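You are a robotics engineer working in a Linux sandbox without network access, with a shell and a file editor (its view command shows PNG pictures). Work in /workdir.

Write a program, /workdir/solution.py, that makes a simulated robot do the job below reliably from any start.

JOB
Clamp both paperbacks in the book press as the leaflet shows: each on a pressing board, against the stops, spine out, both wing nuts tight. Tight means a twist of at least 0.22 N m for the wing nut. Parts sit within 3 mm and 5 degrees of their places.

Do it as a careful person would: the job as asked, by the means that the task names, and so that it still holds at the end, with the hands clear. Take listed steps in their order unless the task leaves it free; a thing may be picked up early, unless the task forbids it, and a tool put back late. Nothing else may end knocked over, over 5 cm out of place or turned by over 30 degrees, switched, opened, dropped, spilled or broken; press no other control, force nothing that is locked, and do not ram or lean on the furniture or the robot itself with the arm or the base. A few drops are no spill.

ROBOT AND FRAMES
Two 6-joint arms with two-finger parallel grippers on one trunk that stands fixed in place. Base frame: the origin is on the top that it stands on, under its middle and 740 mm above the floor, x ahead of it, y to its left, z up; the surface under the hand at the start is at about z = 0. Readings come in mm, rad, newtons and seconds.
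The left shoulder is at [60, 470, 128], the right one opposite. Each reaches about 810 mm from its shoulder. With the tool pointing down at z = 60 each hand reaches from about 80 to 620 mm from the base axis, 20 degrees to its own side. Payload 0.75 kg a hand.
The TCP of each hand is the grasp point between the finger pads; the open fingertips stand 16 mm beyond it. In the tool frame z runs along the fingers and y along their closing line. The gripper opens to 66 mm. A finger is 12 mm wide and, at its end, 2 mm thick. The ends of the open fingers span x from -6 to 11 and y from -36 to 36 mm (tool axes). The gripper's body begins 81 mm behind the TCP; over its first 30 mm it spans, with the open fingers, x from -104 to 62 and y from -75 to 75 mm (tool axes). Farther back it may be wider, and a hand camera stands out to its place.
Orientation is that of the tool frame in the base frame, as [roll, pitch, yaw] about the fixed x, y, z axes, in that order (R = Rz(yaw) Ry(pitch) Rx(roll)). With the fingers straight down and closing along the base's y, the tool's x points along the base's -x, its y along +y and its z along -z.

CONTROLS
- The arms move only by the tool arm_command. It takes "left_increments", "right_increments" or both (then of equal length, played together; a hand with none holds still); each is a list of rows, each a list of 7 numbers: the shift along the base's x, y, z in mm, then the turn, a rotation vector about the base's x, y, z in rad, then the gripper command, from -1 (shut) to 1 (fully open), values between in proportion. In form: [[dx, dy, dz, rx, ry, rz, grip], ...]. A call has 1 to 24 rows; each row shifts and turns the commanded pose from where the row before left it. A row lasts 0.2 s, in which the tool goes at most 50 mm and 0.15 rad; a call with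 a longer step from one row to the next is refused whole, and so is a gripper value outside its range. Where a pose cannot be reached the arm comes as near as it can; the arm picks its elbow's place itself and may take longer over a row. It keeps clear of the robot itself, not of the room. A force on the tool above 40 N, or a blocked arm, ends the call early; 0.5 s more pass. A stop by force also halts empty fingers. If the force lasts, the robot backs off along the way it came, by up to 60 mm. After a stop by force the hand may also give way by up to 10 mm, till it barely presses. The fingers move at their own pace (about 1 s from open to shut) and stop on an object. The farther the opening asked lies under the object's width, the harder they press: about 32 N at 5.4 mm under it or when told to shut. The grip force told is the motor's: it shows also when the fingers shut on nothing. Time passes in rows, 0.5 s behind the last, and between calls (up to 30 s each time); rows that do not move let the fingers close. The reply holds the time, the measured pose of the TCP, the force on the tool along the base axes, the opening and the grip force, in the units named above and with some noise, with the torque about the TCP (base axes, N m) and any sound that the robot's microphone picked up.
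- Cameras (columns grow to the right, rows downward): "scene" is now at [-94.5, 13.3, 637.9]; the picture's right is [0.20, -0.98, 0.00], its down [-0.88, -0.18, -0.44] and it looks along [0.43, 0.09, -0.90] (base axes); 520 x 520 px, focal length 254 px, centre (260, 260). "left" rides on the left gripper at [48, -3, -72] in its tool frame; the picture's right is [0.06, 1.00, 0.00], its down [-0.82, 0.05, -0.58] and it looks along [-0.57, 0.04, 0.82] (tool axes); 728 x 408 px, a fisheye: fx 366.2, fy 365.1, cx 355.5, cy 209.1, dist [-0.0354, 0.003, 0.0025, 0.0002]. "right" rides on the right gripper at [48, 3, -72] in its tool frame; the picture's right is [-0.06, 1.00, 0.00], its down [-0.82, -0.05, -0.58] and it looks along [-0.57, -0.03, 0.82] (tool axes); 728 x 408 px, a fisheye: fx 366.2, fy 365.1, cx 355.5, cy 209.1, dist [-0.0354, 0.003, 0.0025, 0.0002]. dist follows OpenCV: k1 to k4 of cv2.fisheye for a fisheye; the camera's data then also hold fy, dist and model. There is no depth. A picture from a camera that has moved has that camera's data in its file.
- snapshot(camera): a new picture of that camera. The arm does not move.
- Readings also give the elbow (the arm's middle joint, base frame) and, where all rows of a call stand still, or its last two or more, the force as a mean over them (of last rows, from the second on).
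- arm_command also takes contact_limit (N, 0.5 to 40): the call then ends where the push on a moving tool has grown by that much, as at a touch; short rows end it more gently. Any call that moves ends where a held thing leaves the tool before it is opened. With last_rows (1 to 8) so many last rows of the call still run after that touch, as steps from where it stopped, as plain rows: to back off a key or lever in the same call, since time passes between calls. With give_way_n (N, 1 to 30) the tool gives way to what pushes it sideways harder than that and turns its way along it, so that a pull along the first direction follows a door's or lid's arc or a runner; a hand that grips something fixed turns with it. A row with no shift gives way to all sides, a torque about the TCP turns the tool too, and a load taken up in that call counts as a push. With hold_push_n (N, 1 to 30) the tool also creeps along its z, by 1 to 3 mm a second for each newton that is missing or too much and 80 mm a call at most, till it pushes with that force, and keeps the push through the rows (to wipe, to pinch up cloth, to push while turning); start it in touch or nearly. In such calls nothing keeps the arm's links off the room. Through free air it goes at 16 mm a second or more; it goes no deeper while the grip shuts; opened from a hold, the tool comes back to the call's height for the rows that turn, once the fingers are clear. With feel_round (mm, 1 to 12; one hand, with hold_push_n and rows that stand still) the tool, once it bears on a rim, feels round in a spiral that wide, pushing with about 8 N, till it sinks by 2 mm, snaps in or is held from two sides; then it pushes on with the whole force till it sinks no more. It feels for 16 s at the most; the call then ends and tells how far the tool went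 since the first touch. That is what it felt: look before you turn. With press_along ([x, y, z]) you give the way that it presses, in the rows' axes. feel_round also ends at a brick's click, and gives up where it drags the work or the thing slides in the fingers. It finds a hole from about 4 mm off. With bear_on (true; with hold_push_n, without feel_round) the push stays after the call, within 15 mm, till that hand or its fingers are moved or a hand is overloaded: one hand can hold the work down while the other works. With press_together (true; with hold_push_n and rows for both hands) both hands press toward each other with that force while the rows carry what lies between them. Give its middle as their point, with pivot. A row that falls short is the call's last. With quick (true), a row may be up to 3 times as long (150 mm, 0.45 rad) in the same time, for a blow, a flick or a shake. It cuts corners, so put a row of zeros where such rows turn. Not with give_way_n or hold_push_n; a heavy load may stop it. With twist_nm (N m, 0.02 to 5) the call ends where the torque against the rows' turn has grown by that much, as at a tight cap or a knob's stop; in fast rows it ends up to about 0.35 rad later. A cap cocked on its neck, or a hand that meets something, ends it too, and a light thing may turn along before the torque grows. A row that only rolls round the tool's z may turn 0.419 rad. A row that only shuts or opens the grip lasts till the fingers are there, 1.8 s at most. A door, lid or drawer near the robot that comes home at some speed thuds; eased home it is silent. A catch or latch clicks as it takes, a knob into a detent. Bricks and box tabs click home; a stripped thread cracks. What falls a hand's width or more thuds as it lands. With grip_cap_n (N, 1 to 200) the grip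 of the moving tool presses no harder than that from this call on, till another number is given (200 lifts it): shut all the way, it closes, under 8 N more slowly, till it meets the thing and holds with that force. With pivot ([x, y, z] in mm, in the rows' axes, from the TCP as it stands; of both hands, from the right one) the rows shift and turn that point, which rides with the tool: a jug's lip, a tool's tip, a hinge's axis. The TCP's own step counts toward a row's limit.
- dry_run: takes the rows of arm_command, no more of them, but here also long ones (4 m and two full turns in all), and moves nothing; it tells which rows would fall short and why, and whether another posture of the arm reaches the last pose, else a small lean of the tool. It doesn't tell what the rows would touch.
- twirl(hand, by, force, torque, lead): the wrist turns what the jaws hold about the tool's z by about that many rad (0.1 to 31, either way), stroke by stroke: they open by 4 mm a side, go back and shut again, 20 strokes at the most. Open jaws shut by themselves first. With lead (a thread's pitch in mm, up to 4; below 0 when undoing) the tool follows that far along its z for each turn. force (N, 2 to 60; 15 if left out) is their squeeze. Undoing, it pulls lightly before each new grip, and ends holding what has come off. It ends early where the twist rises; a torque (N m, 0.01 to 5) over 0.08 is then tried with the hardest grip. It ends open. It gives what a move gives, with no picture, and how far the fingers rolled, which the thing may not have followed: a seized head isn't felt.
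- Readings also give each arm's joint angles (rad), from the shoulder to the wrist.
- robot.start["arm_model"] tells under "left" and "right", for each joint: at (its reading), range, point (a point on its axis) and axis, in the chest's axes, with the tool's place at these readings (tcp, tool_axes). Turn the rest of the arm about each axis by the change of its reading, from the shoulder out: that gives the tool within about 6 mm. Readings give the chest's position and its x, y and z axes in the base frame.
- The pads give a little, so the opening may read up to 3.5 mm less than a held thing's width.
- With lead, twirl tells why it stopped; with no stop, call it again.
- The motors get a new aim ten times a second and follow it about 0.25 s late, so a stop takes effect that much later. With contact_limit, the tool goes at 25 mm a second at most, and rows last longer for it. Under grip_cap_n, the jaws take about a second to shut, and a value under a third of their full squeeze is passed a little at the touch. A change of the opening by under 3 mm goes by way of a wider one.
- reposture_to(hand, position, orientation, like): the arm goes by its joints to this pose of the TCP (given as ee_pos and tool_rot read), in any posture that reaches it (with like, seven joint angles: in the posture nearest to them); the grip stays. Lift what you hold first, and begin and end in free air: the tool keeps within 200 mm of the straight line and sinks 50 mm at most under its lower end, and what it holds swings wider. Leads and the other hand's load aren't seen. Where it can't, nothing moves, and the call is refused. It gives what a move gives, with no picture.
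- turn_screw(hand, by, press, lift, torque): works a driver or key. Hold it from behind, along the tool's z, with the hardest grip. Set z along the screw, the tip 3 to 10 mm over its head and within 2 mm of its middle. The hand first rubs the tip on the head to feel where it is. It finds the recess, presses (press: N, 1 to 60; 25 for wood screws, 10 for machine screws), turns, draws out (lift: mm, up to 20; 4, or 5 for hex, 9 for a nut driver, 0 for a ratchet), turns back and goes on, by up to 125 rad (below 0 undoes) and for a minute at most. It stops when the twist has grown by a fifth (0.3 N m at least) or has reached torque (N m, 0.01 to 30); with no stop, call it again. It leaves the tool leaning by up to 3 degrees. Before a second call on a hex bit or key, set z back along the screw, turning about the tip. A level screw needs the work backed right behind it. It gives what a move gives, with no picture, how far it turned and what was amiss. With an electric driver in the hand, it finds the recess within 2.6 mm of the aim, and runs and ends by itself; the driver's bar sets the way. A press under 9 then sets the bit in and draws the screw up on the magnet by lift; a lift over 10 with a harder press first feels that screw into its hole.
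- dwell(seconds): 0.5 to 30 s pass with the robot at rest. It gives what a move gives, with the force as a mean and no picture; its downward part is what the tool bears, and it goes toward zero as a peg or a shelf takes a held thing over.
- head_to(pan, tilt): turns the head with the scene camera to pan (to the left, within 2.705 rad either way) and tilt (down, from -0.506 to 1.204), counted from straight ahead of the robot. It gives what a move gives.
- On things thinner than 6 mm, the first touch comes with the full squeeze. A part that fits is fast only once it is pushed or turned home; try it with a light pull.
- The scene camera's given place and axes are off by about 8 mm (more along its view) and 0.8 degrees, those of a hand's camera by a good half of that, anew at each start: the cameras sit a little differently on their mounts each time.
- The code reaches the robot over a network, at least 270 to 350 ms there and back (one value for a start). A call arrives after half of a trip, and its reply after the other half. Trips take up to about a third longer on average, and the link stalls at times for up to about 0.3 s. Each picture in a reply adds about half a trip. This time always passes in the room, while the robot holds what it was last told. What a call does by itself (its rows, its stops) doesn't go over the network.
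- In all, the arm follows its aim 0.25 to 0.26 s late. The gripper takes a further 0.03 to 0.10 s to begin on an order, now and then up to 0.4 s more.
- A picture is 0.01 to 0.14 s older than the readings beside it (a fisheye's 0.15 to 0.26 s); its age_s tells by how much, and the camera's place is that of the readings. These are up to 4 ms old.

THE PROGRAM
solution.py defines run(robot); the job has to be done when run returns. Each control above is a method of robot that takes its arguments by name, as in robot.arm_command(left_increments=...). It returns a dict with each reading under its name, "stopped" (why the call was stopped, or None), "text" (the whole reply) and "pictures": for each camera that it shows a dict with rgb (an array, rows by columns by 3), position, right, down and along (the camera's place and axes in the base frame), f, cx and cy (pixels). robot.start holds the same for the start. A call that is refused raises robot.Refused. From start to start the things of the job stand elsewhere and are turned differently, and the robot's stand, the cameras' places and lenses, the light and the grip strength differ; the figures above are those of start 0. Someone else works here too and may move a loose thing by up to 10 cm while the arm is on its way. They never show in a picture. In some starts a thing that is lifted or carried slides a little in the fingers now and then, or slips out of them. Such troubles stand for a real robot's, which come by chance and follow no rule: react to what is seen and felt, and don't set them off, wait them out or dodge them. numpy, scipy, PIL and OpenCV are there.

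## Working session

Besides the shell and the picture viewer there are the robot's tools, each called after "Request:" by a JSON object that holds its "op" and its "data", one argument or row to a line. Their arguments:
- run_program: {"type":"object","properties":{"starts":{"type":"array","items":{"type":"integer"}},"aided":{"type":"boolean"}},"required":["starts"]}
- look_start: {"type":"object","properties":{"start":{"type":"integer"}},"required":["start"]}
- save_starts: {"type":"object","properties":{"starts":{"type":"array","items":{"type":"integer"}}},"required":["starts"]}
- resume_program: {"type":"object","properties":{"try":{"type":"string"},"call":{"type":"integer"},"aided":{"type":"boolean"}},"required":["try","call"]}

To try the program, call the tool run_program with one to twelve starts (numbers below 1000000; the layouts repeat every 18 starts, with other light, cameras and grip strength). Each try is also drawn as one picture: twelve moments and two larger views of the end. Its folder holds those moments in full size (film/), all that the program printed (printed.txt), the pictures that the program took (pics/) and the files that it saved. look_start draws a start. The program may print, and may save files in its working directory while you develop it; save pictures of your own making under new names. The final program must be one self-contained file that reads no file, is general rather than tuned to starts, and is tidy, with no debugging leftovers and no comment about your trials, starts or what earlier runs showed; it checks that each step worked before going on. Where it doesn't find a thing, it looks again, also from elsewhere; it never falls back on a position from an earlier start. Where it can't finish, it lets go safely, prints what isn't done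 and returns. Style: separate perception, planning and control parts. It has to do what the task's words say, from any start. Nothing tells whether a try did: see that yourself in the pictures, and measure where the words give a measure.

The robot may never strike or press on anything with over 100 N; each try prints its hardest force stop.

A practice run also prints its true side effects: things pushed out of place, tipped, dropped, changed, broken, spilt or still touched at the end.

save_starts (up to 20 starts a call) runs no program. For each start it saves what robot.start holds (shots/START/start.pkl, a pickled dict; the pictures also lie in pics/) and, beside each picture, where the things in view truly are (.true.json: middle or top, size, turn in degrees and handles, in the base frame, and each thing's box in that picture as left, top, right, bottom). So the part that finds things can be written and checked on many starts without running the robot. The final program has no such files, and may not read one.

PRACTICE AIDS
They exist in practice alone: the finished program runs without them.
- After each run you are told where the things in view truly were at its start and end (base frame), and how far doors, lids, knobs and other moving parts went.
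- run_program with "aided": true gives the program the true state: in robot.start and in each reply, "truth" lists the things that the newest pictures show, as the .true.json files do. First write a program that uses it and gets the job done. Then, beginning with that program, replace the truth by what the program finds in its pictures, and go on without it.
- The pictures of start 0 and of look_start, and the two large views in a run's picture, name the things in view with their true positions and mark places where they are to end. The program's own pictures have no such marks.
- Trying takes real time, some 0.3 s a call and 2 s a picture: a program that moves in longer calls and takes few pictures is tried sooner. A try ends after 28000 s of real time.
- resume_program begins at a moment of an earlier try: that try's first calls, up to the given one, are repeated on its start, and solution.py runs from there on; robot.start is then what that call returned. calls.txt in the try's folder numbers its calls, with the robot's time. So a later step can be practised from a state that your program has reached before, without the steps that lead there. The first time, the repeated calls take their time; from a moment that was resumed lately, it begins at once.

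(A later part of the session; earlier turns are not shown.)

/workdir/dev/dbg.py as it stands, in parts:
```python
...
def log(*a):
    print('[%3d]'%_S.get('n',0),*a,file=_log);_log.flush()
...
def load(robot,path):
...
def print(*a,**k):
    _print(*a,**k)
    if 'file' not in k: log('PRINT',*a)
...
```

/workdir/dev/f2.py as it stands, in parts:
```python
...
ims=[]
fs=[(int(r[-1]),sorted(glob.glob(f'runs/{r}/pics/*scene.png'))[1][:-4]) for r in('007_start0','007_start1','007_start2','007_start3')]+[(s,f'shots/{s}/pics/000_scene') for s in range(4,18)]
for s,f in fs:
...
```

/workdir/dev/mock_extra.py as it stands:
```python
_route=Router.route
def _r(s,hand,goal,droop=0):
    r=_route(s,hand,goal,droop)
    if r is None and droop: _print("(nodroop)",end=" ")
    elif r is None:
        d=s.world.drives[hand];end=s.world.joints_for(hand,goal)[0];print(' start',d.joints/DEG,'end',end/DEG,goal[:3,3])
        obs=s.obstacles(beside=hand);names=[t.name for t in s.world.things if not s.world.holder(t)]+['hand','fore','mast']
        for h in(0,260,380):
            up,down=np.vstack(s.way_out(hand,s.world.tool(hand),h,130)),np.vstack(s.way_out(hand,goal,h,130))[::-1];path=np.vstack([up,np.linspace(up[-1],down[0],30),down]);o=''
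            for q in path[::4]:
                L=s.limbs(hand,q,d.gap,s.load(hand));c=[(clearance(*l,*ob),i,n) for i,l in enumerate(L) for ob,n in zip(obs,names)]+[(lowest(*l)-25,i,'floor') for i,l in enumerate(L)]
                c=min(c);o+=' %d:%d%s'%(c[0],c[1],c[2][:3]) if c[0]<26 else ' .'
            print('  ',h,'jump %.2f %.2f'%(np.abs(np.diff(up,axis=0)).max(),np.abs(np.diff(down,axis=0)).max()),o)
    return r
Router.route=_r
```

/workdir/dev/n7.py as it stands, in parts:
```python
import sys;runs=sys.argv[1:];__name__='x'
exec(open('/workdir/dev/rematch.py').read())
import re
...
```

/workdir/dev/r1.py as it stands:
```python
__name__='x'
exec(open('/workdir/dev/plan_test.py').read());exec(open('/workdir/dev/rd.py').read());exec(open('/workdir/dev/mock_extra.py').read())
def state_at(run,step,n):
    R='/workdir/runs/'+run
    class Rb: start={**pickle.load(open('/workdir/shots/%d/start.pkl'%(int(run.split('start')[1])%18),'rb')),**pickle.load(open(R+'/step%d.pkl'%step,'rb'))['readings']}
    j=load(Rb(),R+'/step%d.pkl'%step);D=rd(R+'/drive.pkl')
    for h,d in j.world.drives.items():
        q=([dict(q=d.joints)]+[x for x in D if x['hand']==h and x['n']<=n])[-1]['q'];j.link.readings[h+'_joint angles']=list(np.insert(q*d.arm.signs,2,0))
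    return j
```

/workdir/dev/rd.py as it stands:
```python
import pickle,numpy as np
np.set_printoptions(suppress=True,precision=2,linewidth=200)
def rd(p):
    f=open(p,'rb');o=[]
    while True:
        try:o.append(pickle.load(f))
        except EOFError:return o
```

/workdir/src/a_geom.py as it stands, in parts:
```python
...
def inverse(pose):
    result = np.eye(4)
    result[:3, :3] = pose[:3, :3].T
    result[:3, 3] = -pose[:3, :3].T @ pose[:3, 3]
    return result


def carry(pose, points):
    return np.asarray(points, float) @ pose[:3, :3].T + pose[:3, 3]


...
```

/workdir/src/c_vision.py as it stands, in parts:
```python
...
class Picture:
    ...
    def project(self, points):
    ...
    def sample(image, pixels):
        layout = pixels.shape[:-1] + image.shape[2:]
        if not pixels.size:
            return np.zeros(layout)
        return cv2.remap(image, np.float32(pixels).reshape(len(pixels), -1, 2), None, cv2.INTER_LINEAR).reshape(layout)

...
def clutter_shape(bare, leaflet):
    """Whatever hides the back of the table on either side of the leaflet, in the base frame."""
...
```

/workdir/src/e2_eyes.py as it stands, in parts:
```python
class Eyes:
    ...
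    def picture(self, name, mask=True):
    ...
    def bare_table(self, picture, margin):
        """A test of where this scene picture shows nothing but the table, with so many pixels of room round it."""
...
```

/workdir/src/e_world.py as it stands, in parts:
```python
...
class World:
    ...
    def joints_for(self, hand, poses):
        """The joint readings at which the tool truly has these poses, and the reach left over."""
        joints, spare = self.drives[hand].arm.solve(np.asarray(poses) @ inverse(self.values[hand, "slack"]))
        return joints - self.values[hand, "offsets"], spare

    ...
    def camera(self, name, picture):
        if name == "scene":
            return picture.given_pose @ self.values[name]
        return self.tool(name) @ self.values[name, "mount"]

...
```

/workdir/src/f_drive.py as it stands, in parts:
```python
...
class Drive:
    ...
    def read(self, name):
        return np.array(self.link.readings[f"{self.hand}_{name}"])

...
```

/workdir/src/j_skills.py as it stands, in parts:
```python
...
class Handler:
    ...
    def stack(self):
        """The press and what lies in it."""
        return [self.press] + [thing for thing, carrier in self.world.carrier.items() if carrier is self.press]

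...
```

```bash
cd /workdir && cat > /tmp/sl.py <<'E'
import glob,re
for f in sorted(glob.glob('runs/0[23][0-9]_start*/log.txt')):
    if f.split('/')[1][:3] not in('024','025','027','028','031'): continue
    step='';out=[]
    for l in open(f):
        if ' STEP ' in l: step=l.split()[l.split().index('STEP')+1]
        if 'PRINT Trouble' in l: out.append(step+':'+re.sub(r'the |\(.*\)|hand was stopped in row \d+|; commanded.*','',l.split('Trouble: ')[1].strip())[:42])
    if out: print(f.split('/')[1],out)
E
python /tmp/sl.py | cut -c1-330
```

```text
024_start20 ['7:no hand can bring wing nut to its place.', '7:no hand can bring wing nut to its place.', '7:no hand can bring wing nut to its place.', '7:no hand can bring wing nut to its place.']
024_start21 ['1:left  : held thing left tool; commanded po']
025_start22 ['1:pressing board sticks on studs.', '1:pressing board sticks on studs.', '1:no hand can bring pressing board to its pl', '1:no hand can bring pressing board to its pl']
025_start23 ["2:green paperback doesn't come to its place.", "2:green paperback doesn't come to its place.", "2:green paperback doesn't come to its place.", "2:green paperback doesn't come to its place."]
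025_start29 ['1:pressing board sticks on studs.']
025_start31 ["2:green paperback doesn't come to its place.", '7:no hand can bring wing nut to its place.', '7:no hand can bring wing nut to its place.']
025_start32 ['4:left  ; commanded pose is now measured one']
025_start34 ['2:right  : held thing left tool; commanded p', '2:right  : held thing left tool; commanded p']
025_start35 ["2:green paperback doesn't come to its place.", "2:green paperback doesn't come to its place.", "2:green paperback doesn't come to its place.", "2:green paperback doesn't come to its place."]
027_start41 ['7:right  ; commanded pose is now measured on', '7:right  ; commanded pose is now measured on', '7:right  ; commanded pose is now measured on']
027_start43 ['7:no hand can bring wing nut to its place.', '7:no hand can bring wing nut to its place.', '7:no hand can bring wing nut to its place.', '7:no hand can bring wing nut to its place.']
027_start46 ['5:left hand has no free way.', '5:left hand has no free way.', '5:left hand has no free way.', '5:left hand has no free way.']
027_start47 ['7:no hand can bring wing nut to its place.', "7:wing nut isn't to be seen.", '7:left  : held thing left tool; commanded po', "7:wing nut isn't to be seen."]
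027_start49 ["5:platen doesn't go on studs.", '5:no hand can bring platen to its place.', '5:no hand can bring platen to its place.', '5:no hand can bring platen to its place.']
027_start53 ['4:no hand reaches end of pink paperback.', '4:no hand reaches end of pink paperback.', '4:no hand reaches end of pink paperback.', '4:no hand reaches end of pink paperback.']
028_start61 ['6:right  : held thing left tool; commanded p']
028_start62 ['2:no hand can bring green paperback to its p', "8:wing nut isn't where it was put."]
028_start64 ['1:left  : held thing left tool; commanded po', '1:left  : held thing left tool; commanded po']
028_start71 ['3:left  : held thing left tool; commanded po', '3:no hand can bring pressing board to its pl', '3:no hand can bring pressing board to its pl', '3:no hand can bring pressing board to its pl']
031_start76 ['7:no hand can bring wing nut to its place.', '7:no hand can bring wing nut to its place.', '7:no hand can bring wing nut to its place.', '7:no hand can bring wing nut to its place.']
031_start77 ['7:wing nut slipped out.', '7:right  : held thing left tool; commanded p', '7:left  : held thing left tool; commanded po', "7:wing nut isn't to be seen."]
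031_start81 ['4:right  : held thing left tool; commanded p', '6:no hand can bring wing nut to its place.', '6:no hand can bring wing nut to its place.', '6:no hand can bring wing nut to its place.', '6:no hand can bring wing nut to its place.']
031_start86 ['4:right  : held thing left tool; commanded p']
031_start87 ['5:right  ; commanded pose is now measured on']
```

```bash
cd /workdir && for r in 031_start81 031_start86 025_start34 028_start64 028_start61 024_start21; do echo == $r; grep -E "PLAN|hold|STOPPED|SOUND|SCAN|see (left|right) (pink|green|pressing|wing).*held" runs/$r/log.txt | grep -B4 -A3 "STOPPED.*left the tool" | head -22 | sed -E 's/\(.*\) chi/chi/; s/; the commanded.*//' | cut -c1-200 | head -16; done; grep -n "^BOOK_\|^STUD\|^BED\|^[A-Z_, ]* =" src/b_parts.py
```

```text
== 031_start81
[186] hold left at [371.1 107.8  89.7]  F [ 1.6 -2.9  8.5] T [0.5  0.36 0.02] gap 39.3 32.8
[190] PLAN pink paperback places 0 0.0s ('right', 'grasp', [8], 'final', array([ 311.7,   40.8,  126.5,  -21.8,   38.7, -116.5]))
[203]  see right pink paperback OK chi 63 d [  7.5   3.8  -2.2   2.    2.9 -13.9] at [ 401.5 -243.8   87.1] yaw 176.0 up [ -3.  -57.1   3.9] held [  7.5   3.7  -1.8   2.4   2.8 -13.8]
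[203] hold right at [ 413.3 -244.8  137. ]  F [  2.5   0.8 -12. ] T [ 0.32 -0.26  0.21] gap 16.1 33.4
[204] STOPPED arm_command stopped in row 5 (right hand): the held thing left the tool
[213] SCAN [('press', [325, 33, 67], -121), ('plate', [169, -249, 26], 78), ('wing ', [716, 612, 15], -173), ('parts', [353, -273, 15], -90), ('leafl', [642, 92, 133], -90), ('pink ', [417, -248, 54],
[213] PLAN pink paperback places 0 0.0s ('right', 'grasp', [5], 'final', array([ 312.5,   40.9,  126.5,  -21.8,   38.7, -116.5]))
[226]  see right pink paperback OK chi 0 d [-0.   0.7  0.   0.1  0.   0.3] at [ 406.1 -243.9   94.8] yaw 179.8 up [ -0.2 -57.3   0.5] held [ 0.9  0.6 -0.1 -0.1  0.3 -0. ]
== 031_start86
[192] hold left at [285.3 135.2  93.2]  F [-7.3  9.5 -3.4] T [-0.27 -0.43 -0.01] gap 39.4 33.1
[196] PLAN pink paperback places 0 0.0s None
[200] SCAN [('press', [197, 124, 66], -172), ('pink ', [352, -139, 65], 178), ('plate', [212, -166, 40], -93), ('wing ', [312, -229, 17], -93), ('parts', [298, -168, 15], -92), ('leafl', [546, 196, 13
[200] PLAN pink paperback places 502 0.2s ('right', 'grasp', [3], 'via', array([160. ,   0. ,  52.5, -90. ,  -0. ,  -0. ]))
[214] STOPPED arm_command stopped in row 8 (right hand): the held thing left the tool
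[224] SCAN [('press', [197, 124, 66], -172), ('plate', [212, -165, 40], -93), ('wing ', [312, -229, 16], -93), ('parts', [298, -168, 15], -92), ('leafl', [546, 196, 133], -85), ('wing ', [421, -204, 1
[224] PLAN pink paperback places 0 0.0s None
[226] SCAN [('press', [197, 124, 66], -172), ('plate', [212, -165, 40], -93), ('wing ', [313, -229, 15], -93), ('parts', [298, -168, 15], -92), ('leafl', [546, 196, 133], -85), ('wing ', [421, -204, 1
--
[493]  see left wing nut OK chi 0 d [ 0.  -0.1 -0.3 -0.4  0.2 -0.1] at [288.6 137.2 143.3] yaw -112.1 up [ 0.5 -0.1 57.3] held [-0.1  0.1  1.2 -0.5  0.2 -0.2]
[493] hold left at [288.8 137.3 154.1]  F [  7.8 -12.2   4.8] T [0.12 0.   0.02] gap 41.6 33.1
[499]  see left wing nut OK chi 0 d [-0.   0.1  0.1 -0.1 -0.1 -0.1] at [287.2 136.5 141.5] yaw -112.4 up [ 0.2 -0.  57.3] held [-0.1  0.1  1.3 -0.6  0.2 -0.2]
[499] hold left at [287.  136.4 152.2]  F [ 4.7 -8.6  1.5] T [-0.1  -0.22  0.02] gap 41.6 33.2
[713] STOPPED arm_command stopped in row 3 (left hand): the held thing left the tool
[741] STOPPED arm_command stopped in row 3 (left hand): the held thing left the tool
[754] STOPPED arm_command stopped in row 3 (left hand): the held thing left the tool
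== 025_start34
[ 64] hold left at [366.6 235.8  73.1]  F [ 3.3 -1.   4.3] T [ 0.21  0.29 -0.29] gap 39.8 27.0
[ 66]  see left pressing board OK chi 0 d [-0.   0.  -0.  -0.1  0.  -0. ] at [350.1 145.   60.1] yaw -100.7 up [ 0.3  0.2 57.3] held [ -4.4   0.1 -26.8   0.2  16.6   0. ]
[ 66] hold left at [366.9 235.2  66.5]  F [2.  0.8 9.9] T [ 0.37  0.15 -0.17] gap 39.8 27.4
[ 70] PLAN green paperback places 0 0.1s ('right', 'grasp', [8], 'final', array([336. , 148.1,  93.9, -22. ,  26.2, -98.1]))
[ 83] STOPPED arm_command stopped in row 9 (right hand): the held thing left the tool
[ 92] SCAN [('press', [349, 145, 66], -101), ('press', [284, 474, 26], -101), ('pink ', [406, -132, 67], 180), ('plate', [271, -165, 44], 90), ('wing ', [474, -232, 27], -53), ('wing ', [360, -203, 16
[ 92] PLAN green paperback places 0 0.1s None
[ 94] SCAN [('press', [349, 145, 66], -101), ('press', [284, 473, 26], -101), ('pink ', [405, -132, 68], 180), ('plate', [271, -165, 44], 90), ('wing ', [473, -232, 27], -53), ('wing ', [362, -204, 13
[ 94] PLAN green paperback places 1138 0.6s ('right', 'grasp', [4], 'via', array([160. ,   0. ,  52.5, -90. ,  -0. ,  -0. ]))
[105] STOPPED arm_command stopped in row 9 (right hand): the held thing left the tool
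[115] SCAN [('press', [349, 144, 66], -101), ('press', [283, 473, 27], -101), ('pink ', [404, -132, 69], 180), ('plate', [270, -166, 44], 90), ('wing ', [472, -232, 28], -53), ('wing ', [362, -205, 11
[115] PLAN green paperback places 0 0.1s None
[117] SCAN [('press', [349, 144, 66], -101), ('press', [283, 472, 28], -101), ('pink ', [404, -132, 69], 180), ('plate', [270, -166, 44], 90), ('wing ', [471, -232, 29], -53), ('wing ', [363, -205, 10
--
[477]  see left wing nut OK chi 0 d [ 0.  -0.  -0.  -0.1 -0.  -0. ] at [365.5 234.8 155.6] yaw -70.7 up [ 0.6 -0.  57.3] held [-0.   0.   1.  -0.7  0.5 -0.6]
[477] hold left at [365.7 234.6 167.2]  F [10.  -8.1  3. ] T [ 0.21  0.11 -0.09] gap 41.8 26.5
== 028_start64
[  8]  see scene parts holder OK chi 0 d [ 0.4 -0.6 -0.4 -0.4  0.   0. ] at [ 356.7 -171.6   15. ] yaw -89.4 up [ 0.  -0.  57.3] 
[  8] SCAN [('press', [249, 79, 67], 1), ('press', [361, 315, 20], -96), ('press', [243, 332, 18], -96), ('green', [415, -87, 59], -179), ('pink ', [409, -140, 64], -180), ('plate', [272, -174, 38], -
[ 30] PLAN pressing board places 0 0.0s ('left', 'grasp', [0], 'final', array([248.5,  79.7,  56. ,  -0.1,   0. ,   0. ]))
[ 41] STOPPED arm_command stopped in row 9 (left hand): the held thing left the tool
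[ 50] SCAN [('press', [249, 78, 67], 0), ('press', [245, 331, 17], -97), ('green', [413, -90, 59], -180), ('pink ', [407, -143, 64], 180), ('plate', [269, -175, 39], -91), ('wing ', [344, -265, 18], -
[ 50] PLAN pressing board places 0 0.1s ('left', 'grasp', [2], 'final', array([248.6,  78.2,  56. ,  -0.1,   0.1,   0.1]))
[ 61]  see left pressing board OK chi 0 d [ 0.4  0.2 -0.8 -0.1 -0.1 -0.1] at [348.8 312.6  60.5] yaw 81.8 up [ 0.3 -0.5 57.3] held [ 0.  -0.5  0.8 -0.3 -0.3  0.3]
[ 61] hold left at [361.6 400.3  66.1]  F [ -0.3   0.3 -11.9] T [-0.08 -0.39  0.03] gap 39.4 27.8
[ 63] STOPPED arm_command stopped in row 9 (left hand): the held thing left the tool
[ 72] SCAN [('press', [249, 78, 67], 0), ('press', [245, 331, 16], -97), ('green', [413, -90, 59], -180), ('pink ', [409, -144, 62], 180), ('plate', [268, -176, 40], -91), ('wing ', [344, -266, 17], -
[ 72] PLAN pressing board places 0 0.0s ('left', 'grasp', [0], 'final', array([248.5,  78. ,  56. ,  -0.1,   0.1,   0.1]))
[ 83]  see left pressing board OK chi 0 d [-0.   0.4 -0.5  0.1  0.   0.2] at [336.2 311.4  60.9] yaw 76.6 up [ 0.8 -0.2 57.3] held [ 0.5  0.3 -0.2 -0.  -0.1  0.2]
--
[448]  see right wing nut OK chi 3 d [ 0.1  0.5 -0.2  2.9 -0.4  0.2] at [341.5  77.9 148.8] yaw -29.5 up [-1.4 -2.9 57.2] held [-0.2 -1.7 -0.9  2.4  0.6  0.1]
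[448] hold right at [341.2  78.5 163.9]  F [-5.1 -8.9 -6.6] T [ 0.22 -0.24 -0.02] gap 41.9 28.0
[452]  see right wing nut OK chi 0 d [-0.   0.   0.2  1.2 -0.1  0.1] at [340.   80.2 140.3] yaw -29.5 up [-0.4 -0.9 57.3] held [-0.2 -1.5 -0.7  3.5  0.5  0.2]
== 028_start61
[266] PLAN wing nut places 0 0.6s ('right', 'grasp', [9], 'final', array([ 322.5,   46.2,  129. ,    0.7,    0.1, -170.6]))
[269]  see right parts holder OK chi 15 d [-1.5 -2.1  3.4  0.2 -0.4 -0.2] at [ 357.8 -167.9   15.9] yaw -89.7 up [-0.1  0.3 57.3] 
[271]  see right parts holder OK chi 1 d [-0.2 -0.   0.6 -0.1  0.1 -0.1] at [ 357.8 -167.8   16. ] yaw -89.7 up [-0.1  0.3 57.3] 
[273]  see right parts holder OK chi 0 d [-0.1 -0.1 -0.2 -0.  -0.  -0. ] at [ 357.8 -167.7   16. ] yaw -89.7 up [-0.1  0.3 57.3] 
[278] STOPPED arm_command stopped in row 8 (right hand): the held thing left the tool
[287] SCAN [('press', [239, 79, 67], -21), ('parts', [358, -168, 16], -90), ('leafl', [618, 188, 133], -85), ('wing ', [420, -259, 21], -51), ('wing ', [381, -262, 17], 87)]
[290] PLAN wing nut places 0 0.4s ('right', 'grasp', [9], 'final', array([ 322.8,   47. ,  128.7,    0.8,    0.1, -170.6]))
[293]  see right parts holder OK chi 5 d [-0.2 -1.3  1.5  0.3 -0.2  0.1] at [ 357.5 -167.6   16.2] yaw -89.7 up [-0.1  0.3 57.3] 
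--
[396]  see right wing nut OK chi 1 d [ 0.   0.1  0.4  0.4 -0.1 -0.1] at [154.3 109.6 155.6] yaw -155.4 up [-0.7  0.3 57.3] held [ 0.2  0.4  2.1  0.1 -2.4  0.5]
[396] hold right at [155.  105.4 165.7]  F [ -4.4 -19.9  -4.9] T [ 0.33 -0.12 -0.08] gap 41.7 32.3
[402]  see right wing nut OK chi 3 d [-0.   0.4  0.2  2.9  0.4  0.3] at [155.5 110.3 141. ] yaw -155.6 up [-2.1  2.4 57.2] held [ 0.1  1.3  2.2  2.9 -2.1  0.7]
[402] hold right at [156.3 106.  150.8]  F [ 2.7 13.8  5.3] T [-0.3   0.07  0.06] gap 41.7 33.2
[621] STOPPED arm_command stopped in row 3 (left hand): the held thing left the tool
[665] STOPPED arm_command stopped in row 1 (left hand): the held thing left the tool
[681] STOPPED arm_command stopped in row 3 (left hand): the held thing left the tool
== 024_start21
[  8] SCAN [('press', [301, 59, 66], -177), ('press', [425, 377, 20], 78), ('press', [306, 401, 23], -102), ('green', [404, -98, 60], 177), ('pink ', [403, -153, 54], 177), ('plate', [257, -176, 38], 
[ 29] PLAN pressing board places 0 0.0s ('left', 'grasp', [0], 'final', array([288.5,  63.8,  50. ,  -0. ,  -0.1,   2.6]))
[ 42]  see left pressing board OK chi 0 d [ 0.3  0.3  0.  -0.7 -0.   0.2] at [404.2 378.8  62.9] yaw 77.6 up [ 0.1 -0.1 57.3] held [ 0.8  0.4  1.3 -0.5 -0.2  0.3]
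[ 42] hold left at [385.1 291.4  71.8]  F [ 0.4  0.1 -9.6] T [-0.2  -0.37  0.  ] gap 39.6 33.1
[ 44] STOPPED arm_command stopped in row 9 (left hand): the held thing left the tool
[ 53] SCAN [('press', [289, 64, 66], -177), ('press', [293, 404, 25], -102), ('green', [395, -94, 58], 177), ('pink ', [392, -148, 56], 177), ('plate', [246, -171, 39], -94), ('wing ', [337, -278, 7],
[ 53] PLAN pressing board places 0 0.0s ('left', 'grasp', [0], 'final', array([289.4,  63.7,  50. ,  -0. ,  -0.1,   2.6]))
[ 64]  see left pressing board OK chi 0 d [ 0.4 -0.3 -0.3 -0.5  0.1 -0.1] at [395.1 350.3  62.2] yaw -112.4 up [ 1.4 -0.7 57.3] held [ 0.4 -0.6 -0.2 -0.5  0.1 -0.3]
--
[489]  see right wing nut OK chi 1 d [-0.1 -0.2  0.2  0.2  0.2 -0. ] at [379.4  67.1 155.6] yaw -42.1 up [-0.2 -0.1 57.3] held [-0.  -0.6 -0.1  0.4  0.1 -0.2]
[489] hold right at [378.1  66.  169.2]  F [ 8.5 14.9  6. ] T [-0.27  0.14 -0.07] gap 42.0 32.7
[495]  see right wing nut OK chi 0 d [-0.1 -0.1  0.2  1.1 -0.  -0.1] at [380.3  65.8 140.5] yaw -42.3 up [-0.9 -0.6 57.3] held [-0.1 -0.5  0.   1.4  0.1 -0.3]
[495] hold right at [378.5  65.3 152.9]  F [4.9 7.1 2.3] T [-0.17  0.21 -0.04] gap 42.0 32.8
[754] STOPPED arm_command stopped in row 3 (left hand): the held thing left the tool
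[780] STOPPED arm_command stopped in row 3 (left hand): the held thing left the tool
[795] STOPPED arm_command stopped in row 3 (left hand): the held thing left the tool
88:STUD_X, STUD_TOP, THREAD_END, STOP_Y, BED = 90.0, 134.0, 102.0, 47.0, 50.0
89:BOARD_THICK, PLATEN_THICK, BOOK_LENGTH, BOOK_WIDTH = 9.0, 16.0, 148.0, 105.0
90:BOOK_THICK = {"green": 20.0, "pink": 17.0}
91:HANDLE_TOP, NUT_SPAN, PITCH, THREAD_START = 42.0, 43.0, 1.25, 128.0
92:FINGERTIP = 16.0
148:RACK_SLOTS = {"green": (-85, 55), "pink": (-29.5, 55)}
178:MOUNTS = {"left": from_twist([47.3, -2.8, -71.1, -0.4901, -0.4617, 1.4598]),
180:FINGER = np.array([(7.29, 0.53, 16.0), (-2.61, 0.53, 16.0), (-24.26, 6.29, -46.2), (7.29, 2.91, 16.0),
183:FINGER_ENDS, FINGER_TAPERS = FINGER[[1, 0]] * (1, 0, 1), (19 * DEG, 11 * DEG)
```

```bash
cd /workdir && rm -rf /tmp/src_031 && cp -r src /tmp/src_031 && cat dev/ed.py && cat > /tmp/cl.py <<'E'
__name__='x'
exec(open('/workdir/dev/rematch.py').read())
exec(open('/workdir/dev/r1.py').read().replace("__name__='x'",""))
import glob
for R in sorted(glob.glob('/workdir/runs/031_start*')+glob.glob('/workdir/runs/028_start*')):
    run=R.split('/')[-1]
    f=sorted(glob.glob(R+'/pics/*scene.png'))[1]
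    j=state_at(run,1,0)
    for h,d in j.world.drives.items(): j.link.readings[h+'_joint angles']=list(np.insert(j.world.joints_for(h,j.hands[h].home)[0]*d.arm.signs,2,0))
    d=json.load(open(f[:-4]+'.json'));d=d.get('camera',d) if isinstance(d.get('camera'),dict) else d;d['rgb']=np.array(Image.open(f).convert('RGB'))
    j.link.call=lambda *a,**k:dict(pictures={'scene':d});_S['n']=0;_S['job']=j
    p=j.eyes.picture('scene');s=clutter_shape(j.eyes.bare_table(p,1),None)
    _print(run[9:],int(run.split('start')[1])%18,' '.join('%2d'%((b[0][0]-505)/10) for b in s.boxes))
E
python /tmp/cl.py 2>&1 | tail -26
```

```text
def sub(path,*pairs):
    s=open(path).read()
    for a,b in zip(pairs[::2],pairs[1::2]):
        assert s.count(a)==1,(path,a,s.count(a));s=s.replace(a,b)
    open(path,'w').write(s)
def between(path,a,b,new):
    s=open(path).read();i=s.index(a);j=s.index(b,i) if b else len(s);open(path,'w').write(s[:i]+new+s[j:])
56 2 22 22 22 19 16  7  8  8  8  8 11 11 12 12 22 22 22 22 22 22 22 20 22 22 22 22 22 21 22 22 22 22 21 22 22 22 22 22 22 22 22 12 13 12  9  8 14
57 3 22 22 22 22 18 15 10  9  9  9  9 12 12 12 22 22 22 22 22 22 22 20 21 22 22 22 22 20 20 22 22 22 17 20 20 22 22 22 22 22 22 12 11 12 11  8  8
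59 5 22 20 16 20 20 17  9  9  9 12 12 12 22 22 22 22 22 22 22 22 22 22 22 22 22 20 22 22 22 22 21 21 22 22 22 22 22 22 22 12 13 13 12  8  8  8  8
61 7 22 22 22 20 17 11  9  9  9  9 12 13 13 13 22 22 22 22 22 22 22 22 22 22 19 21 22 22 22 20 19 21 22 22 22 19 21 22 22 22 22 13 12 12  9  9 16
62 8 22 22 22 20 16 11  9  9  9  8 22 22 12 12 22 22 22 22 22 22 22 22 22 22 22 22 22 22 22 22 22 22 22 22 22 22 22 22 22 22 22 12 12 12 11  9  9
63 9 19 20 20 16 10 11  8 12 12 12 12 22 22 22 22 22 22 22 22 22 22 22 22 22 22 22 22 22 22 22 22 22 22 22 22 22 22 22 12 14 15 12  8  8  8  8 11
64 10 22 22 22 21 17 12 10 11 10  8 12 12 12 13 22 22 22 22 22 22 22 22 22 22 22 22 22 19 22 22 22 22 16 17 22 22 22 22 14 16 22 22 14 11 11  8  8
65 11 22 22 22 20 17 20 20 17  9  8 10 12 12 12 22 22 22 22 22 22 22 22 22 22 19 22 22 22 22 19 20 22 22 22 22 20 22 22 22 22 22 11 13 13 11  8 11
66 12 22 22 22 19 15 10  8  8  8  8 11 11 12 12 22 22 22 22 22 22 22 22 22 22 19 20 22 22 22 22 19 19 22 22 22 17 19 19 22 22 21 12 12 11 10  8  8
67 13 22 22 22 21 17 13  9  9  9  9 12 13 13 13 22 22 22 22 22 22 22 22 22 22 22 22 22 22 22 22 22 22 22 22 22 22 22 22 22 22 22 12 12 12 12  9  8
70 16 22 22 22 22 18 15 10  9  9  9  9 12 12 12 22 22 22 22 22 22 22 22 22 22 22 22 21 21 22 22 22 22 20 22 22 22 22 22 22 22 22 17 12 12 12  9  9
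71 17 22 21 19 21 21 12 12 10 10 13 13 14 22 22 22 22 22 22 22 22 22 22 22 22 22 22 22 22 22 22 22 22 22 22 22 22 22 22 22 16 14 16 14 10 10 18 18
72 0 22 14 11 14 14 11  4  4  6  8  8 22 22 19 22 22 22 22 22 22 22 22 22 15 22 22 22 22 15 17 22 22 22 22 22 22 22 22 22  9  9 11  8  5  6 12 12
73 1 22 22 22 21 17 20 19  9 11  9 13 12 12 12 22 22 22 22 22 22 22 22 22 22 22 22 22 22 22 22 22 22 22 22 22 22 22 22 22 22 22 12 12 12 12  9 11
76 4 22 22 22 20 17 11  9  9  8  8 12 12 12 12 22 22 22 22 22 22 22 22 22 20 21 22 22 22  6 21 22 22 22 22 21 22 22 22 22 22 22 12 12 12 11  8  8
77 5 22 21 18 14 11  9 10 10 12 14 14 14 22 22 22 22 22 22 22 22 22 22 22 22 22 22 22 22 22 22 22 22 22 22 22 22 22 22 22 15 15 16 15 11 11 11 11
78 6 16 20 20  8  8  8  9 12 12 12 22 22 22 22 22 22 22 22 22 22 22 15 17 22 22 22 22 15 22 22 22 22 22 15 22 22 22 13 13 13 13 10 10 10 10 12 17
80 8 22 22 22 20 16  9  9  9  9  8 12 12 12 12 22 22 22 22 22 22 22 22 22 22 22 22 22 22 22 22 22 22 22 22 22 22 22 22 22 22 22 12 12 12  9  9 14
81 9 18 20 20 17 12 10  8 12 12 12 12 22 22 22 22 22 22 22 22 22 22 22 22 22 22 22 22 22 22 22 22 22 22 22 22 22 22 22 12 13 13 10  9  9  8  9 11
85 13 22 22 22 21 17  8  9  8  9  9 12 13 13 13 22 22 22 22 22 22 22 22 22 22 22 22 22 22 22 19 22 22 22 22 19 21 21 22 22 22 21 12 12 12 11  9  8
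86 14 22 22 22 14 12  7  5  4  4  4  7 17  8 22 22 22 22 22 22 22 22 22 22 22 22 22 22 22 22 22 22 22 22 22 22 22 22 22 22 22 22  8  8  8  7  5  4
87 15 22 22 22 22 18 15 10  9  9  9 11 22 13 13 22 22 22 22 22 22 22 22 22 21 22 22 22 22 20 21 22 22 22 17 21 20 22 22 22 22 22 12 12 12 11  8  8
88 16 22 22 22 22 18 21 21 16  9  9 10 13 13 13 22 22 22 22 22 22 22 22 22 22 22 22 20 22 22 22 22 21 20 22 22 22 22 22 22 22 22 12 13 13 11  8  8
89 17 22 21 17 15 10  9  8  8  8 12 12 12 22 22 22 22 22 22 22 22 22 22 22 22 22 22 22 22 22 22 21 22 22 22 22 22 22 22 22 13 13 14 13  9  9  9  9
```

```bash
cd /workdir && cat > /tmp/cl2.py <<'E'
exec(open('/tmp/cl.py').read().split("    _print(run[9:]")[0]+"""
    cam=inverse(j.world.camera('scene',p));xs=np.arange(600,801,5)
    ys=np.array([y for y in range(-500,561,10) if abs(y-j.world.values[j.leaflet][1,3])>230]) if j.leaflet in j.world.values else np.arange(-500,561,10)
    pts=np.stack(np.broadcast_arrays(xs[:,None],ys[None],0*xs[:,None]),-1)
    B=np.float32(p.colours[...,2]);D=cv2.morphologyEx(B,cv2.MORPH_BLACKHAT,np.ones((9,1)))
    prof=p.sample(D,p.project(carry(cam,pts))).mean(1)
    ok=j.eyes.bare_table(p,1)(pts)
    prof2=(p.sample(D,p.project(carry(cam,pts)))*ok).sum(1)/np.maximum(ok.sum(1),8)
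    _print(run[9:],int(run.split('start')[1])%18,xs[prof.argmax()],xs[prof2.argmax()],' '.join('%2d'%(100*b) for b in prof2))
""")
E
python /tmp/cl2.py 2>&1 | tail -26
```

```text
56 2 635 745  0  0  0  0  0  0  1  0  0  0  0  0  0  1  1  1  0  0  0  0  0  0  0  0  1  2  5 10 15 18 17 16 10  4  1  0  0  0  0  0  0
57 3 640 750  0  0  0  0  0  0  0  0  0  1  1  1  2  2  0  0  0  0  0  0  0  0  0  0  1  3  5  8 12 16 16 14  8  4  0  0  0  0  0  0  0
59 5 750 750  0  0  0  0  0  1  2  0  0  0  0  0  0  0  0  0  0  0  0  0  0  0  0  1  1  2  4  8 12 16 17 15 11  7  4  1  0  0  0  0  0
61 7 755 755  0  0  0  0  0  0  1  0  1  1  1  1  0  0  0  0  0  0  0  0  1  2  2  1  2  1  2  4  6 10 14 17 17 13  8  2  0  0  0  0  1
62 8 745 750  0  0  0  0  0  0  0  0  0  0  0  0  0  0  0  0  3  5  2  0  0  1  1  1  2  1  3  7 12 16 17 15 11  5  1  0  0  0  0  0  0
63 9 665 755  0  0  0  0  1  2  1  3  3  1  1  0  0  0  0  1  1  1  0  0  0  0  0  0  1  2  3  6 10 14 17 17 15 11  7  3  1  0  0  0  0
64 10 750 750  2  2  2  0  0  1  0  0  0  1  2  2  2  1  0  0  0  0  0  0  0  0  0  0  0  0  2  4  9 13 17 17 15 11  8  3  0  0  0  0  0
65 11 740 740  0  0  0  0  2  0  0  0  0  1  2  1  1  1  2  1  0  0  0  1  1  0  2  3  5  7 11 15 18 17 14 11  7  3  1  0  0  0  0  0  0
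66 12 740 740  0  0  0  0  0  0  0  0  1  2  3  1  0  0  0  0  0  0  0  0  0  0  0  0  1  4  7 13 18 17 16 11  6  1  0  0  0  0  0  0  0
67 13 750 755  0  0  0  0  0  0  1  0  0  0  0  0  0  0  0  0  1  1  0  0  0  0  0  0  0  1  3  5 10 16 21 22 19 10  5  2  0  0  0  0  0
70 16 745 745  0  0  0  0  0  1  1  1  1  1  0  1  1  2  0  0  0  0  0  0  0  0  0  1  1  3  5  8 12 18 18 16 14 10  4  0  0  0  0  0  0
71 17 760 765  0  0  0  0  0  0  1  1  1  2  3  3  0  0  0  0  0  0  0  0  0  0  0  0  0  0  1  2  3  6  9 13 15 16 14 10  5  2  0  0  0
72 0 710 710  3  2  2  0  0  0  0  0  0  0  0  0  0  0  0  0  1  2  4  5  8 13 15 14 10  6  3  2  3  2  1  1  2  2  1  1  1  1  1  0  0
73 1 750 750  1  1  1  0  0  1  0  0  0  0  0  0  0  0  0  0  1  1  0  0  0  0  0  1  3  4  6  8 12 16 19 18 16 12  7  3  1  0  0  0  0
76 4 635 745  0  0  0  0  1  1  0  0  0  0  0  0  0  2  1  0  0  0  0  0  0  0  0  1  2  4  6 10 14 17 15 12  8  3  0  0  0  0  0  0  0
77 5 775 775  0  0  0  0  0  0  0  0  1  1  1  2  2  0  0  0  0  1  1  0  0  0  0  0  0  0  0  0  0  1  2  3  7 12 17 19 17 13  9  4  1
78 6 755 750  0  0  0  0  0  0  0  1  0  0  0  0  0  0  0  0  0  0  0  0  0  0  0  0  0  1  3  7 13 17 17 15 10  7  3  1  0  0  0  0  0
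80 8 750 750  0  0  0  0  0  0  0  0  0  0  0  0  0  0  0  0  1  0  0  0  0  0  0  0  0  1  3  6 10 15 17 16 12  5  1  0  0  0  0  0  0
81 9 750 755  0  0  0  0  0  2  1  2  0  0  0  0  0  0  0  0  1  1  0  0  0  0  0  0  1  2  3  6 10 16 18 18 16 12  7  2  0  0  0  0  0
85 13 750 750  0  0  0  0  0  0  0  0  0  0  0  1  1  1  1  1  0  0  0  0  0  0  0  0  0  1  3  7 10 15 18 18 15  7  3  1  0  0  0  0  0
86 14 705 705  0  0  1  2  2  2  3  3  3  0  0  1  1  0  1  0  1  2  5  8 15 17 16 12  6  3  1  1  0  0  0  0  0  0  0  0  0  0  0  0  0
87 15 750 750  0  0  0  0  0  0  0  0  1  2  1  1  2  1  0  0  0  0  2  3  0  0  1  4  1  3  2  5  9 13 16 13 11  7  3  1  0  0  0  0  0
88 16 745 750  0  0  0  0  0  1  1  2  0  0  0  0  2  0  0  0  1  1  0  0  0  0  1  1  2  3  5  8 12 14 15 15 12  9  5  2  0  0  0  0  0
89 17 755 755  0  0  0  0  1  2  1  2  3  0  0  0  0  0  0  0  0  0  0  0  0  0  0  0  0  1  2  4  7 11 17 17 16 13  5  1  0  0  0  0  0
```

```bash
cd /workdir && sed -n 1,87p src/b_parts.py; sed -n 176,224p src/b_parts.py; cat dev/mock.py | head -80
```

```text
# ============================================================================
# The things of the job and the robot's hand, each in its own frame
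# ============================================================================

class Shape:
    """Edge samples to match with pictures, and boxes that stand for the solid.

    A row of edges holds a point, the tangent, the normals of the two faces, whether
    the edge shows only as an outline, and whether it borders the shape's colour.
    Of a glossy shape only the outline is sure to show.
    """

    def __init__(self, colour=None, step=5.0, glossy=False):
        self.colour, self.step, self.glossy = colour, step, glossy
        self.edges, self.boxes = np.zeros((0, 14)), np.zeros((0, 2, 3))

    def line(self, a, b, one, other, smooth=False, tinted=True):
        a, b = np.array(a, float), np.array(b, float)
        count = max(1, round(np.linalg.norm(b - a) / self.step))
        points = a + np.outer((np.arange(count) + 0.5) / count, b - a)
        rest = np.tile([*unit(b - a), *one, *other, smooth, tinted], (count, 1))
        self.edges = np.vstack([self.edges, np.hstack([points, rest])])

    def border(self, a, b, face, outward, tinted=True):
        """An edge that is an outline from wherever the face is seen."""
        self.line(a, b, face, 0.1 * np.asarray(outward) - face, tinted=tinted)

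    def prism(self, outline, low, high, frame=np.eye(4), tinted=True, foot=True):
        up = frame[:3, 2]
        bottom, top = (carry(frame, [(x, y, z) for x, y in outline]) for z in (low, high))
        sides = np.cross(unit(top - np.roll(top, 1, axis=0)), up)
        for i in range(len(outline)):
            self.line(top[i - 1], top[i], up, sides[i], tinted=tinted)
            if foot:
                self.line(bottom[i - 1], bottom[i], -up, sides[i], tinted=tinted)
            corner = np.cross(sides[i - 1], sides[i]) @ up
            if corner > 0:
                self.line(bottom[i - 1], top[i - 1], sides[i - 1], sides[i], corner < 0.55, tinted)

    def solid(self, one, other):
        self.boxes = np.vstack([self.boxes, [np.sort([one, other], axis=0)]])

    def block(self, one, other, **options):
        (x0, y0, z0), (x1, y1, z1) = np.sort([one, other], axis=0)
        self.prism([(x0, y0), (x1, y0), (x1, y1), (x0, y1)], z0, z1, **options)
        self.solid(one, other)

    def rod(self, x, y, radius, low, high, **options):
        self.prism(circle(x, y, radius), low, high, **options)
        for a, b in ((0.92, 0.38), (0.38, 0.92), (0.7, 0.7)):
            self.solid((x - a * radius, y - b * radius, low), (x + a * radius, y + b * radius, high))

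    def hole(self, x, y, radius, height, facing=Z):
        rim = circle(x, y, radius)
        for i in range(len(rim)):
            self.line((*rim[i - 1], height), (*rim[i], height), facing, facing, tinted=False)

    def hull(self):
        """Points along the edges of the boxes."""
        points = []
        for low, high in self.boxes:
            ticks = [np.linspace(a, b, int((b - a) / 14) + 2) for a, b in zip(low, high)]
            grid = np.array(list(itertools.product(*ticks)))
            points.append(grid[(np.isclose(grid, low) | np.isclose(grid, high)).sum(1) >= 2])
        return np.vstack(points)

    def bounds(self):
        return np.array([self.boxes[:, 0].min(0), self.boxes[:, 1].max(0)])


def circle(x, y, radius, count=20):
    angles = np.arange(count) * 2 * np.pi / count
    return np.column_stack([x + radius * 1.008 * np.cos(angles), y + radius * 1.008 * np.sin(angles)])


def rounded(corners, radii):
    """The outline through right-angled corners, each rounded off."""
    corners, outline = np.array(corners, float), []
    for i, (corner, radius) in enumerate(zip(corners, radii)):
        back, ahead = unit(corners[i - 1] - corner), unit(corners[(i + 1) % len(corners)] - corner)
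        outline += [corner + radius * (back * (1 - np.sin(t)) + ahead * (1 - np.cos(t)))
                    for t in np.linspace(0, np.pi / 2, 4)]
    return outline




MOUNTS = {"left": from_twist([47.3, -2.8, -71.1, -0.4901, -0.4617, 1.4598]),
          "right": from_twist([47.6, 2.9, -72.1, -0.4691, -0.4980, 1.5748])}
FINGER = np.array([(7.29, 0.53, 16.0), (-2.61, 0.53, 16.0), (-24.26, 6.29, -46.2), (7.29, 2.91, 16.0),
                   (15.72, 21.12, -26.2), (17.6, 25.4, -37.2), (25, 26.4, -45.2), (27, 26.4, -56), (22, 6.3, -60),
                   (-30, 7, -70), (-24, 27, -60)])
FINGER_ENDS, FINGER_TAPERS = FINGER[[1, 0]] * (1, 0, 1), (19 * DEG, 11 * DEG)


def on_finger(points, gap, side):
    return (np.asarray(points) + gap / 2 * Y) * (1, side, 1)


def fingers_shape(gap):
    """The outline of the fingers as the hand's own camera sees it, in the tool frame."""
    shape = Shape("finger", 2.0)
    for side in (-1, 1):
        corners = on_finger(FINGER, gap, side)
        for a, b, outward in ((0, 1, Z), (1, 2, -side * Y), (0, 3, Z), (3, 4, side * Y), (4, 5, side * Y)):
            shape.border(corners[a], corners[b], unit(MOUNTS["left"][:3, 3] - corners[a]), outward)
        window = on_finger([(7.76, 6.88, -39.2), (9.15, 6.88, -44.4), (19.14, 6.88, -54.7)], gap, side)
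        for a, b in zip(window, window[1:]):
            shape.border(a, b, unit(MOUNTS["left"][:3, 3] - a), Z, tinted=False)
    return shape


@functools.cache
def hand_shape(gap):
    """The room that a hand takes, in the tool frame."""
    shape = Shape()
    steps = (16, 10, 2, -8, -20, -36, -81)
    for side, (front, back) in itertools.product((-1, 1), zip(steps, steps[1:])):
        depth = min(FINGERTIP - back, 60)
        shape.solid(*on_finger([(-3 - 0.35 * depth, 0, back), (7.5 + 0.2 * depth, 3 + 0.44 * depth, front)], gap, side))
    shape.solid((-40, -75, -125), (40, 75, -81))
    shape.solid((-104, -30, -150), (62, 30, -81))
    shape.solid((34, -22, -81), (62, 22, -62))
    shape.solid((-36, -36, -235), (36, 36, -111))
    return shape


@functools.cache
def limb_shape(length, half_width=36.0):
    shape = Shape()
    shape.solid((4 - half_width, -half_width, -30), (half_width - 4, half_width, length + 20))
    return shape


import sys;args=sys.argv[1:];__name__='x'
exec(open('/workdir/dev/plan_test.py').read())
VERB=args and args[0]=='-v'
def log(*a):
    if VERB: _print(*a)
    elif a[0]=='PLAN' and a[-1]: _print(a[1][:2]+':'+a[-1][0][0].upper()+str(a[-1][2]),end=' ')
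    elif a[0]=='TURN' and _S.get('lt')!=(a[1],a[3]) and a[5] is None: _S['lt']=(a[1],a[3]);_print(a[2][0],a[3],end=' ')
if VERB: args=args[1:]
class Mock:
    Refused=Exception
    def __init__(s,k):
        s.start=pickle.load(open(f'/workdir/shots/{k}/start.pkl','rb'));s.r={a:b for a,b in s.start.items() if a!='pictures'};s.k=k;s.rows=0;s.calls=0
        s.arm={h:Kinematics(s.r['arm_model'][h],s.r['chest position']) for h in HANDS}
        s.T={h:s.arm[h].tool(np.array(s.r[h+'_joint angles'])[s.arm[h].used]*s.arm[h].signs) for h in HANDS}
    def arm_command(s,**k):
        s.calls+=1
        for h in HANDS:
            rows=k.get(h+'_increments',[]);assert len(rows)<=24
            for r in rows:
                s.rows+=1;assert np.linalg.norm(r[:3])<=50 and np.linalg.norm(r[3:6])<=.419,r
                T=turn(r[3:6])@s.T[h];T[:3,3]=s.T[h][:3,3]+r[:3];s.T[h]=T
                q,sp=s.arm[h].solve(T)
                if (sp<0 or s.arm[h].room(q)<0) and not hasattr(s,'said'): s.said=1;print('  OUT OF REACH',h,sp,q,[f.name for f in traceback.extract_stack()][-9:])
                s.r[h+'_joint angles']=list(np.insert(q*s.arm[h].signs,2,0));g=33*(r[6]+1)
                if g<1:
                    j=_S['job'];w=j.world;th=w.held(h)
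                    g=j.grasps[h].width if th else min([(np.dot((1,60),separation(w.pose(t)@x.pose,T)),x.width) for t in w.things for x in t.grasps])[1]
                s.r[h+'_finger_gap']=g
            if rows:
                j=_S['job'];tz=0;T=s.T[h]
                for n in j.nuts:
                    if n in j.stack and separation(j.world.pose(n),T)[0]<38 and j.nut_level(n)<121.9 and rows[0][3:6]@T[:3,2]>0: tz=.5
                s.r[h+'_torque']=list(-tz*T[:3,2])
        return dict(s.r)
    def reposture_to(s,**k): return dict(s.r)
    def head_to(s,**k): return dict(s.r)
    def dwell(s,**k): return dict(s.r)
    def snapshot(s,camera): s.calls+=1;return dict(stopped=None,pictures=s.start['pictures'])
Drive.BAND=Drive.BAND*1e-6
class FP:
    def __init__(s,n): s.name=n;s.given_pose=np.eye(4)
Eyes.picture=lambda s,n,**k:(s.link.call('snapshot',camera=n),FP(n))[1];Eyes.see=lambda s,p,t,**k:True;Eyes.check_fingers=lambda s,h:True;Eyes.see_turn=lambda *a:None
def _f(s,p,things,floors=None,askew=1):
    j=_S['job'];E=everything(j)
    for t in things:
        if t not in s.world.values: s.world.place(t,_S['w0'].values[_S['E0'][E.index(t)]],1,1);s.doubtful[t]=p.name=='scene' and t in j.nuts
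Eyes.find=_f
def find_leaflet(p,c): return _S['w0'].values[_S['E0'][1]]
def save(*a):pass
if os.path.exists('/workdir/dev/mock_extra.py'): exec(open('/workdir/dev/mock_extra.py').read())
for k in map(int,args):
    j0,bare=make(k);_S['w0']=j0.world;_S['E0']=everything(j0);Eyes.bare_table=lambda s,p,m:bare;clutter_shape=lambda *a:j0.clutter.shape
    m=Mock(k);t=time.time();run(m);print('start',k,'calls',m.calls,'rows',m.rows,'%.0fs'%(time.time()-t),flush=True)
```

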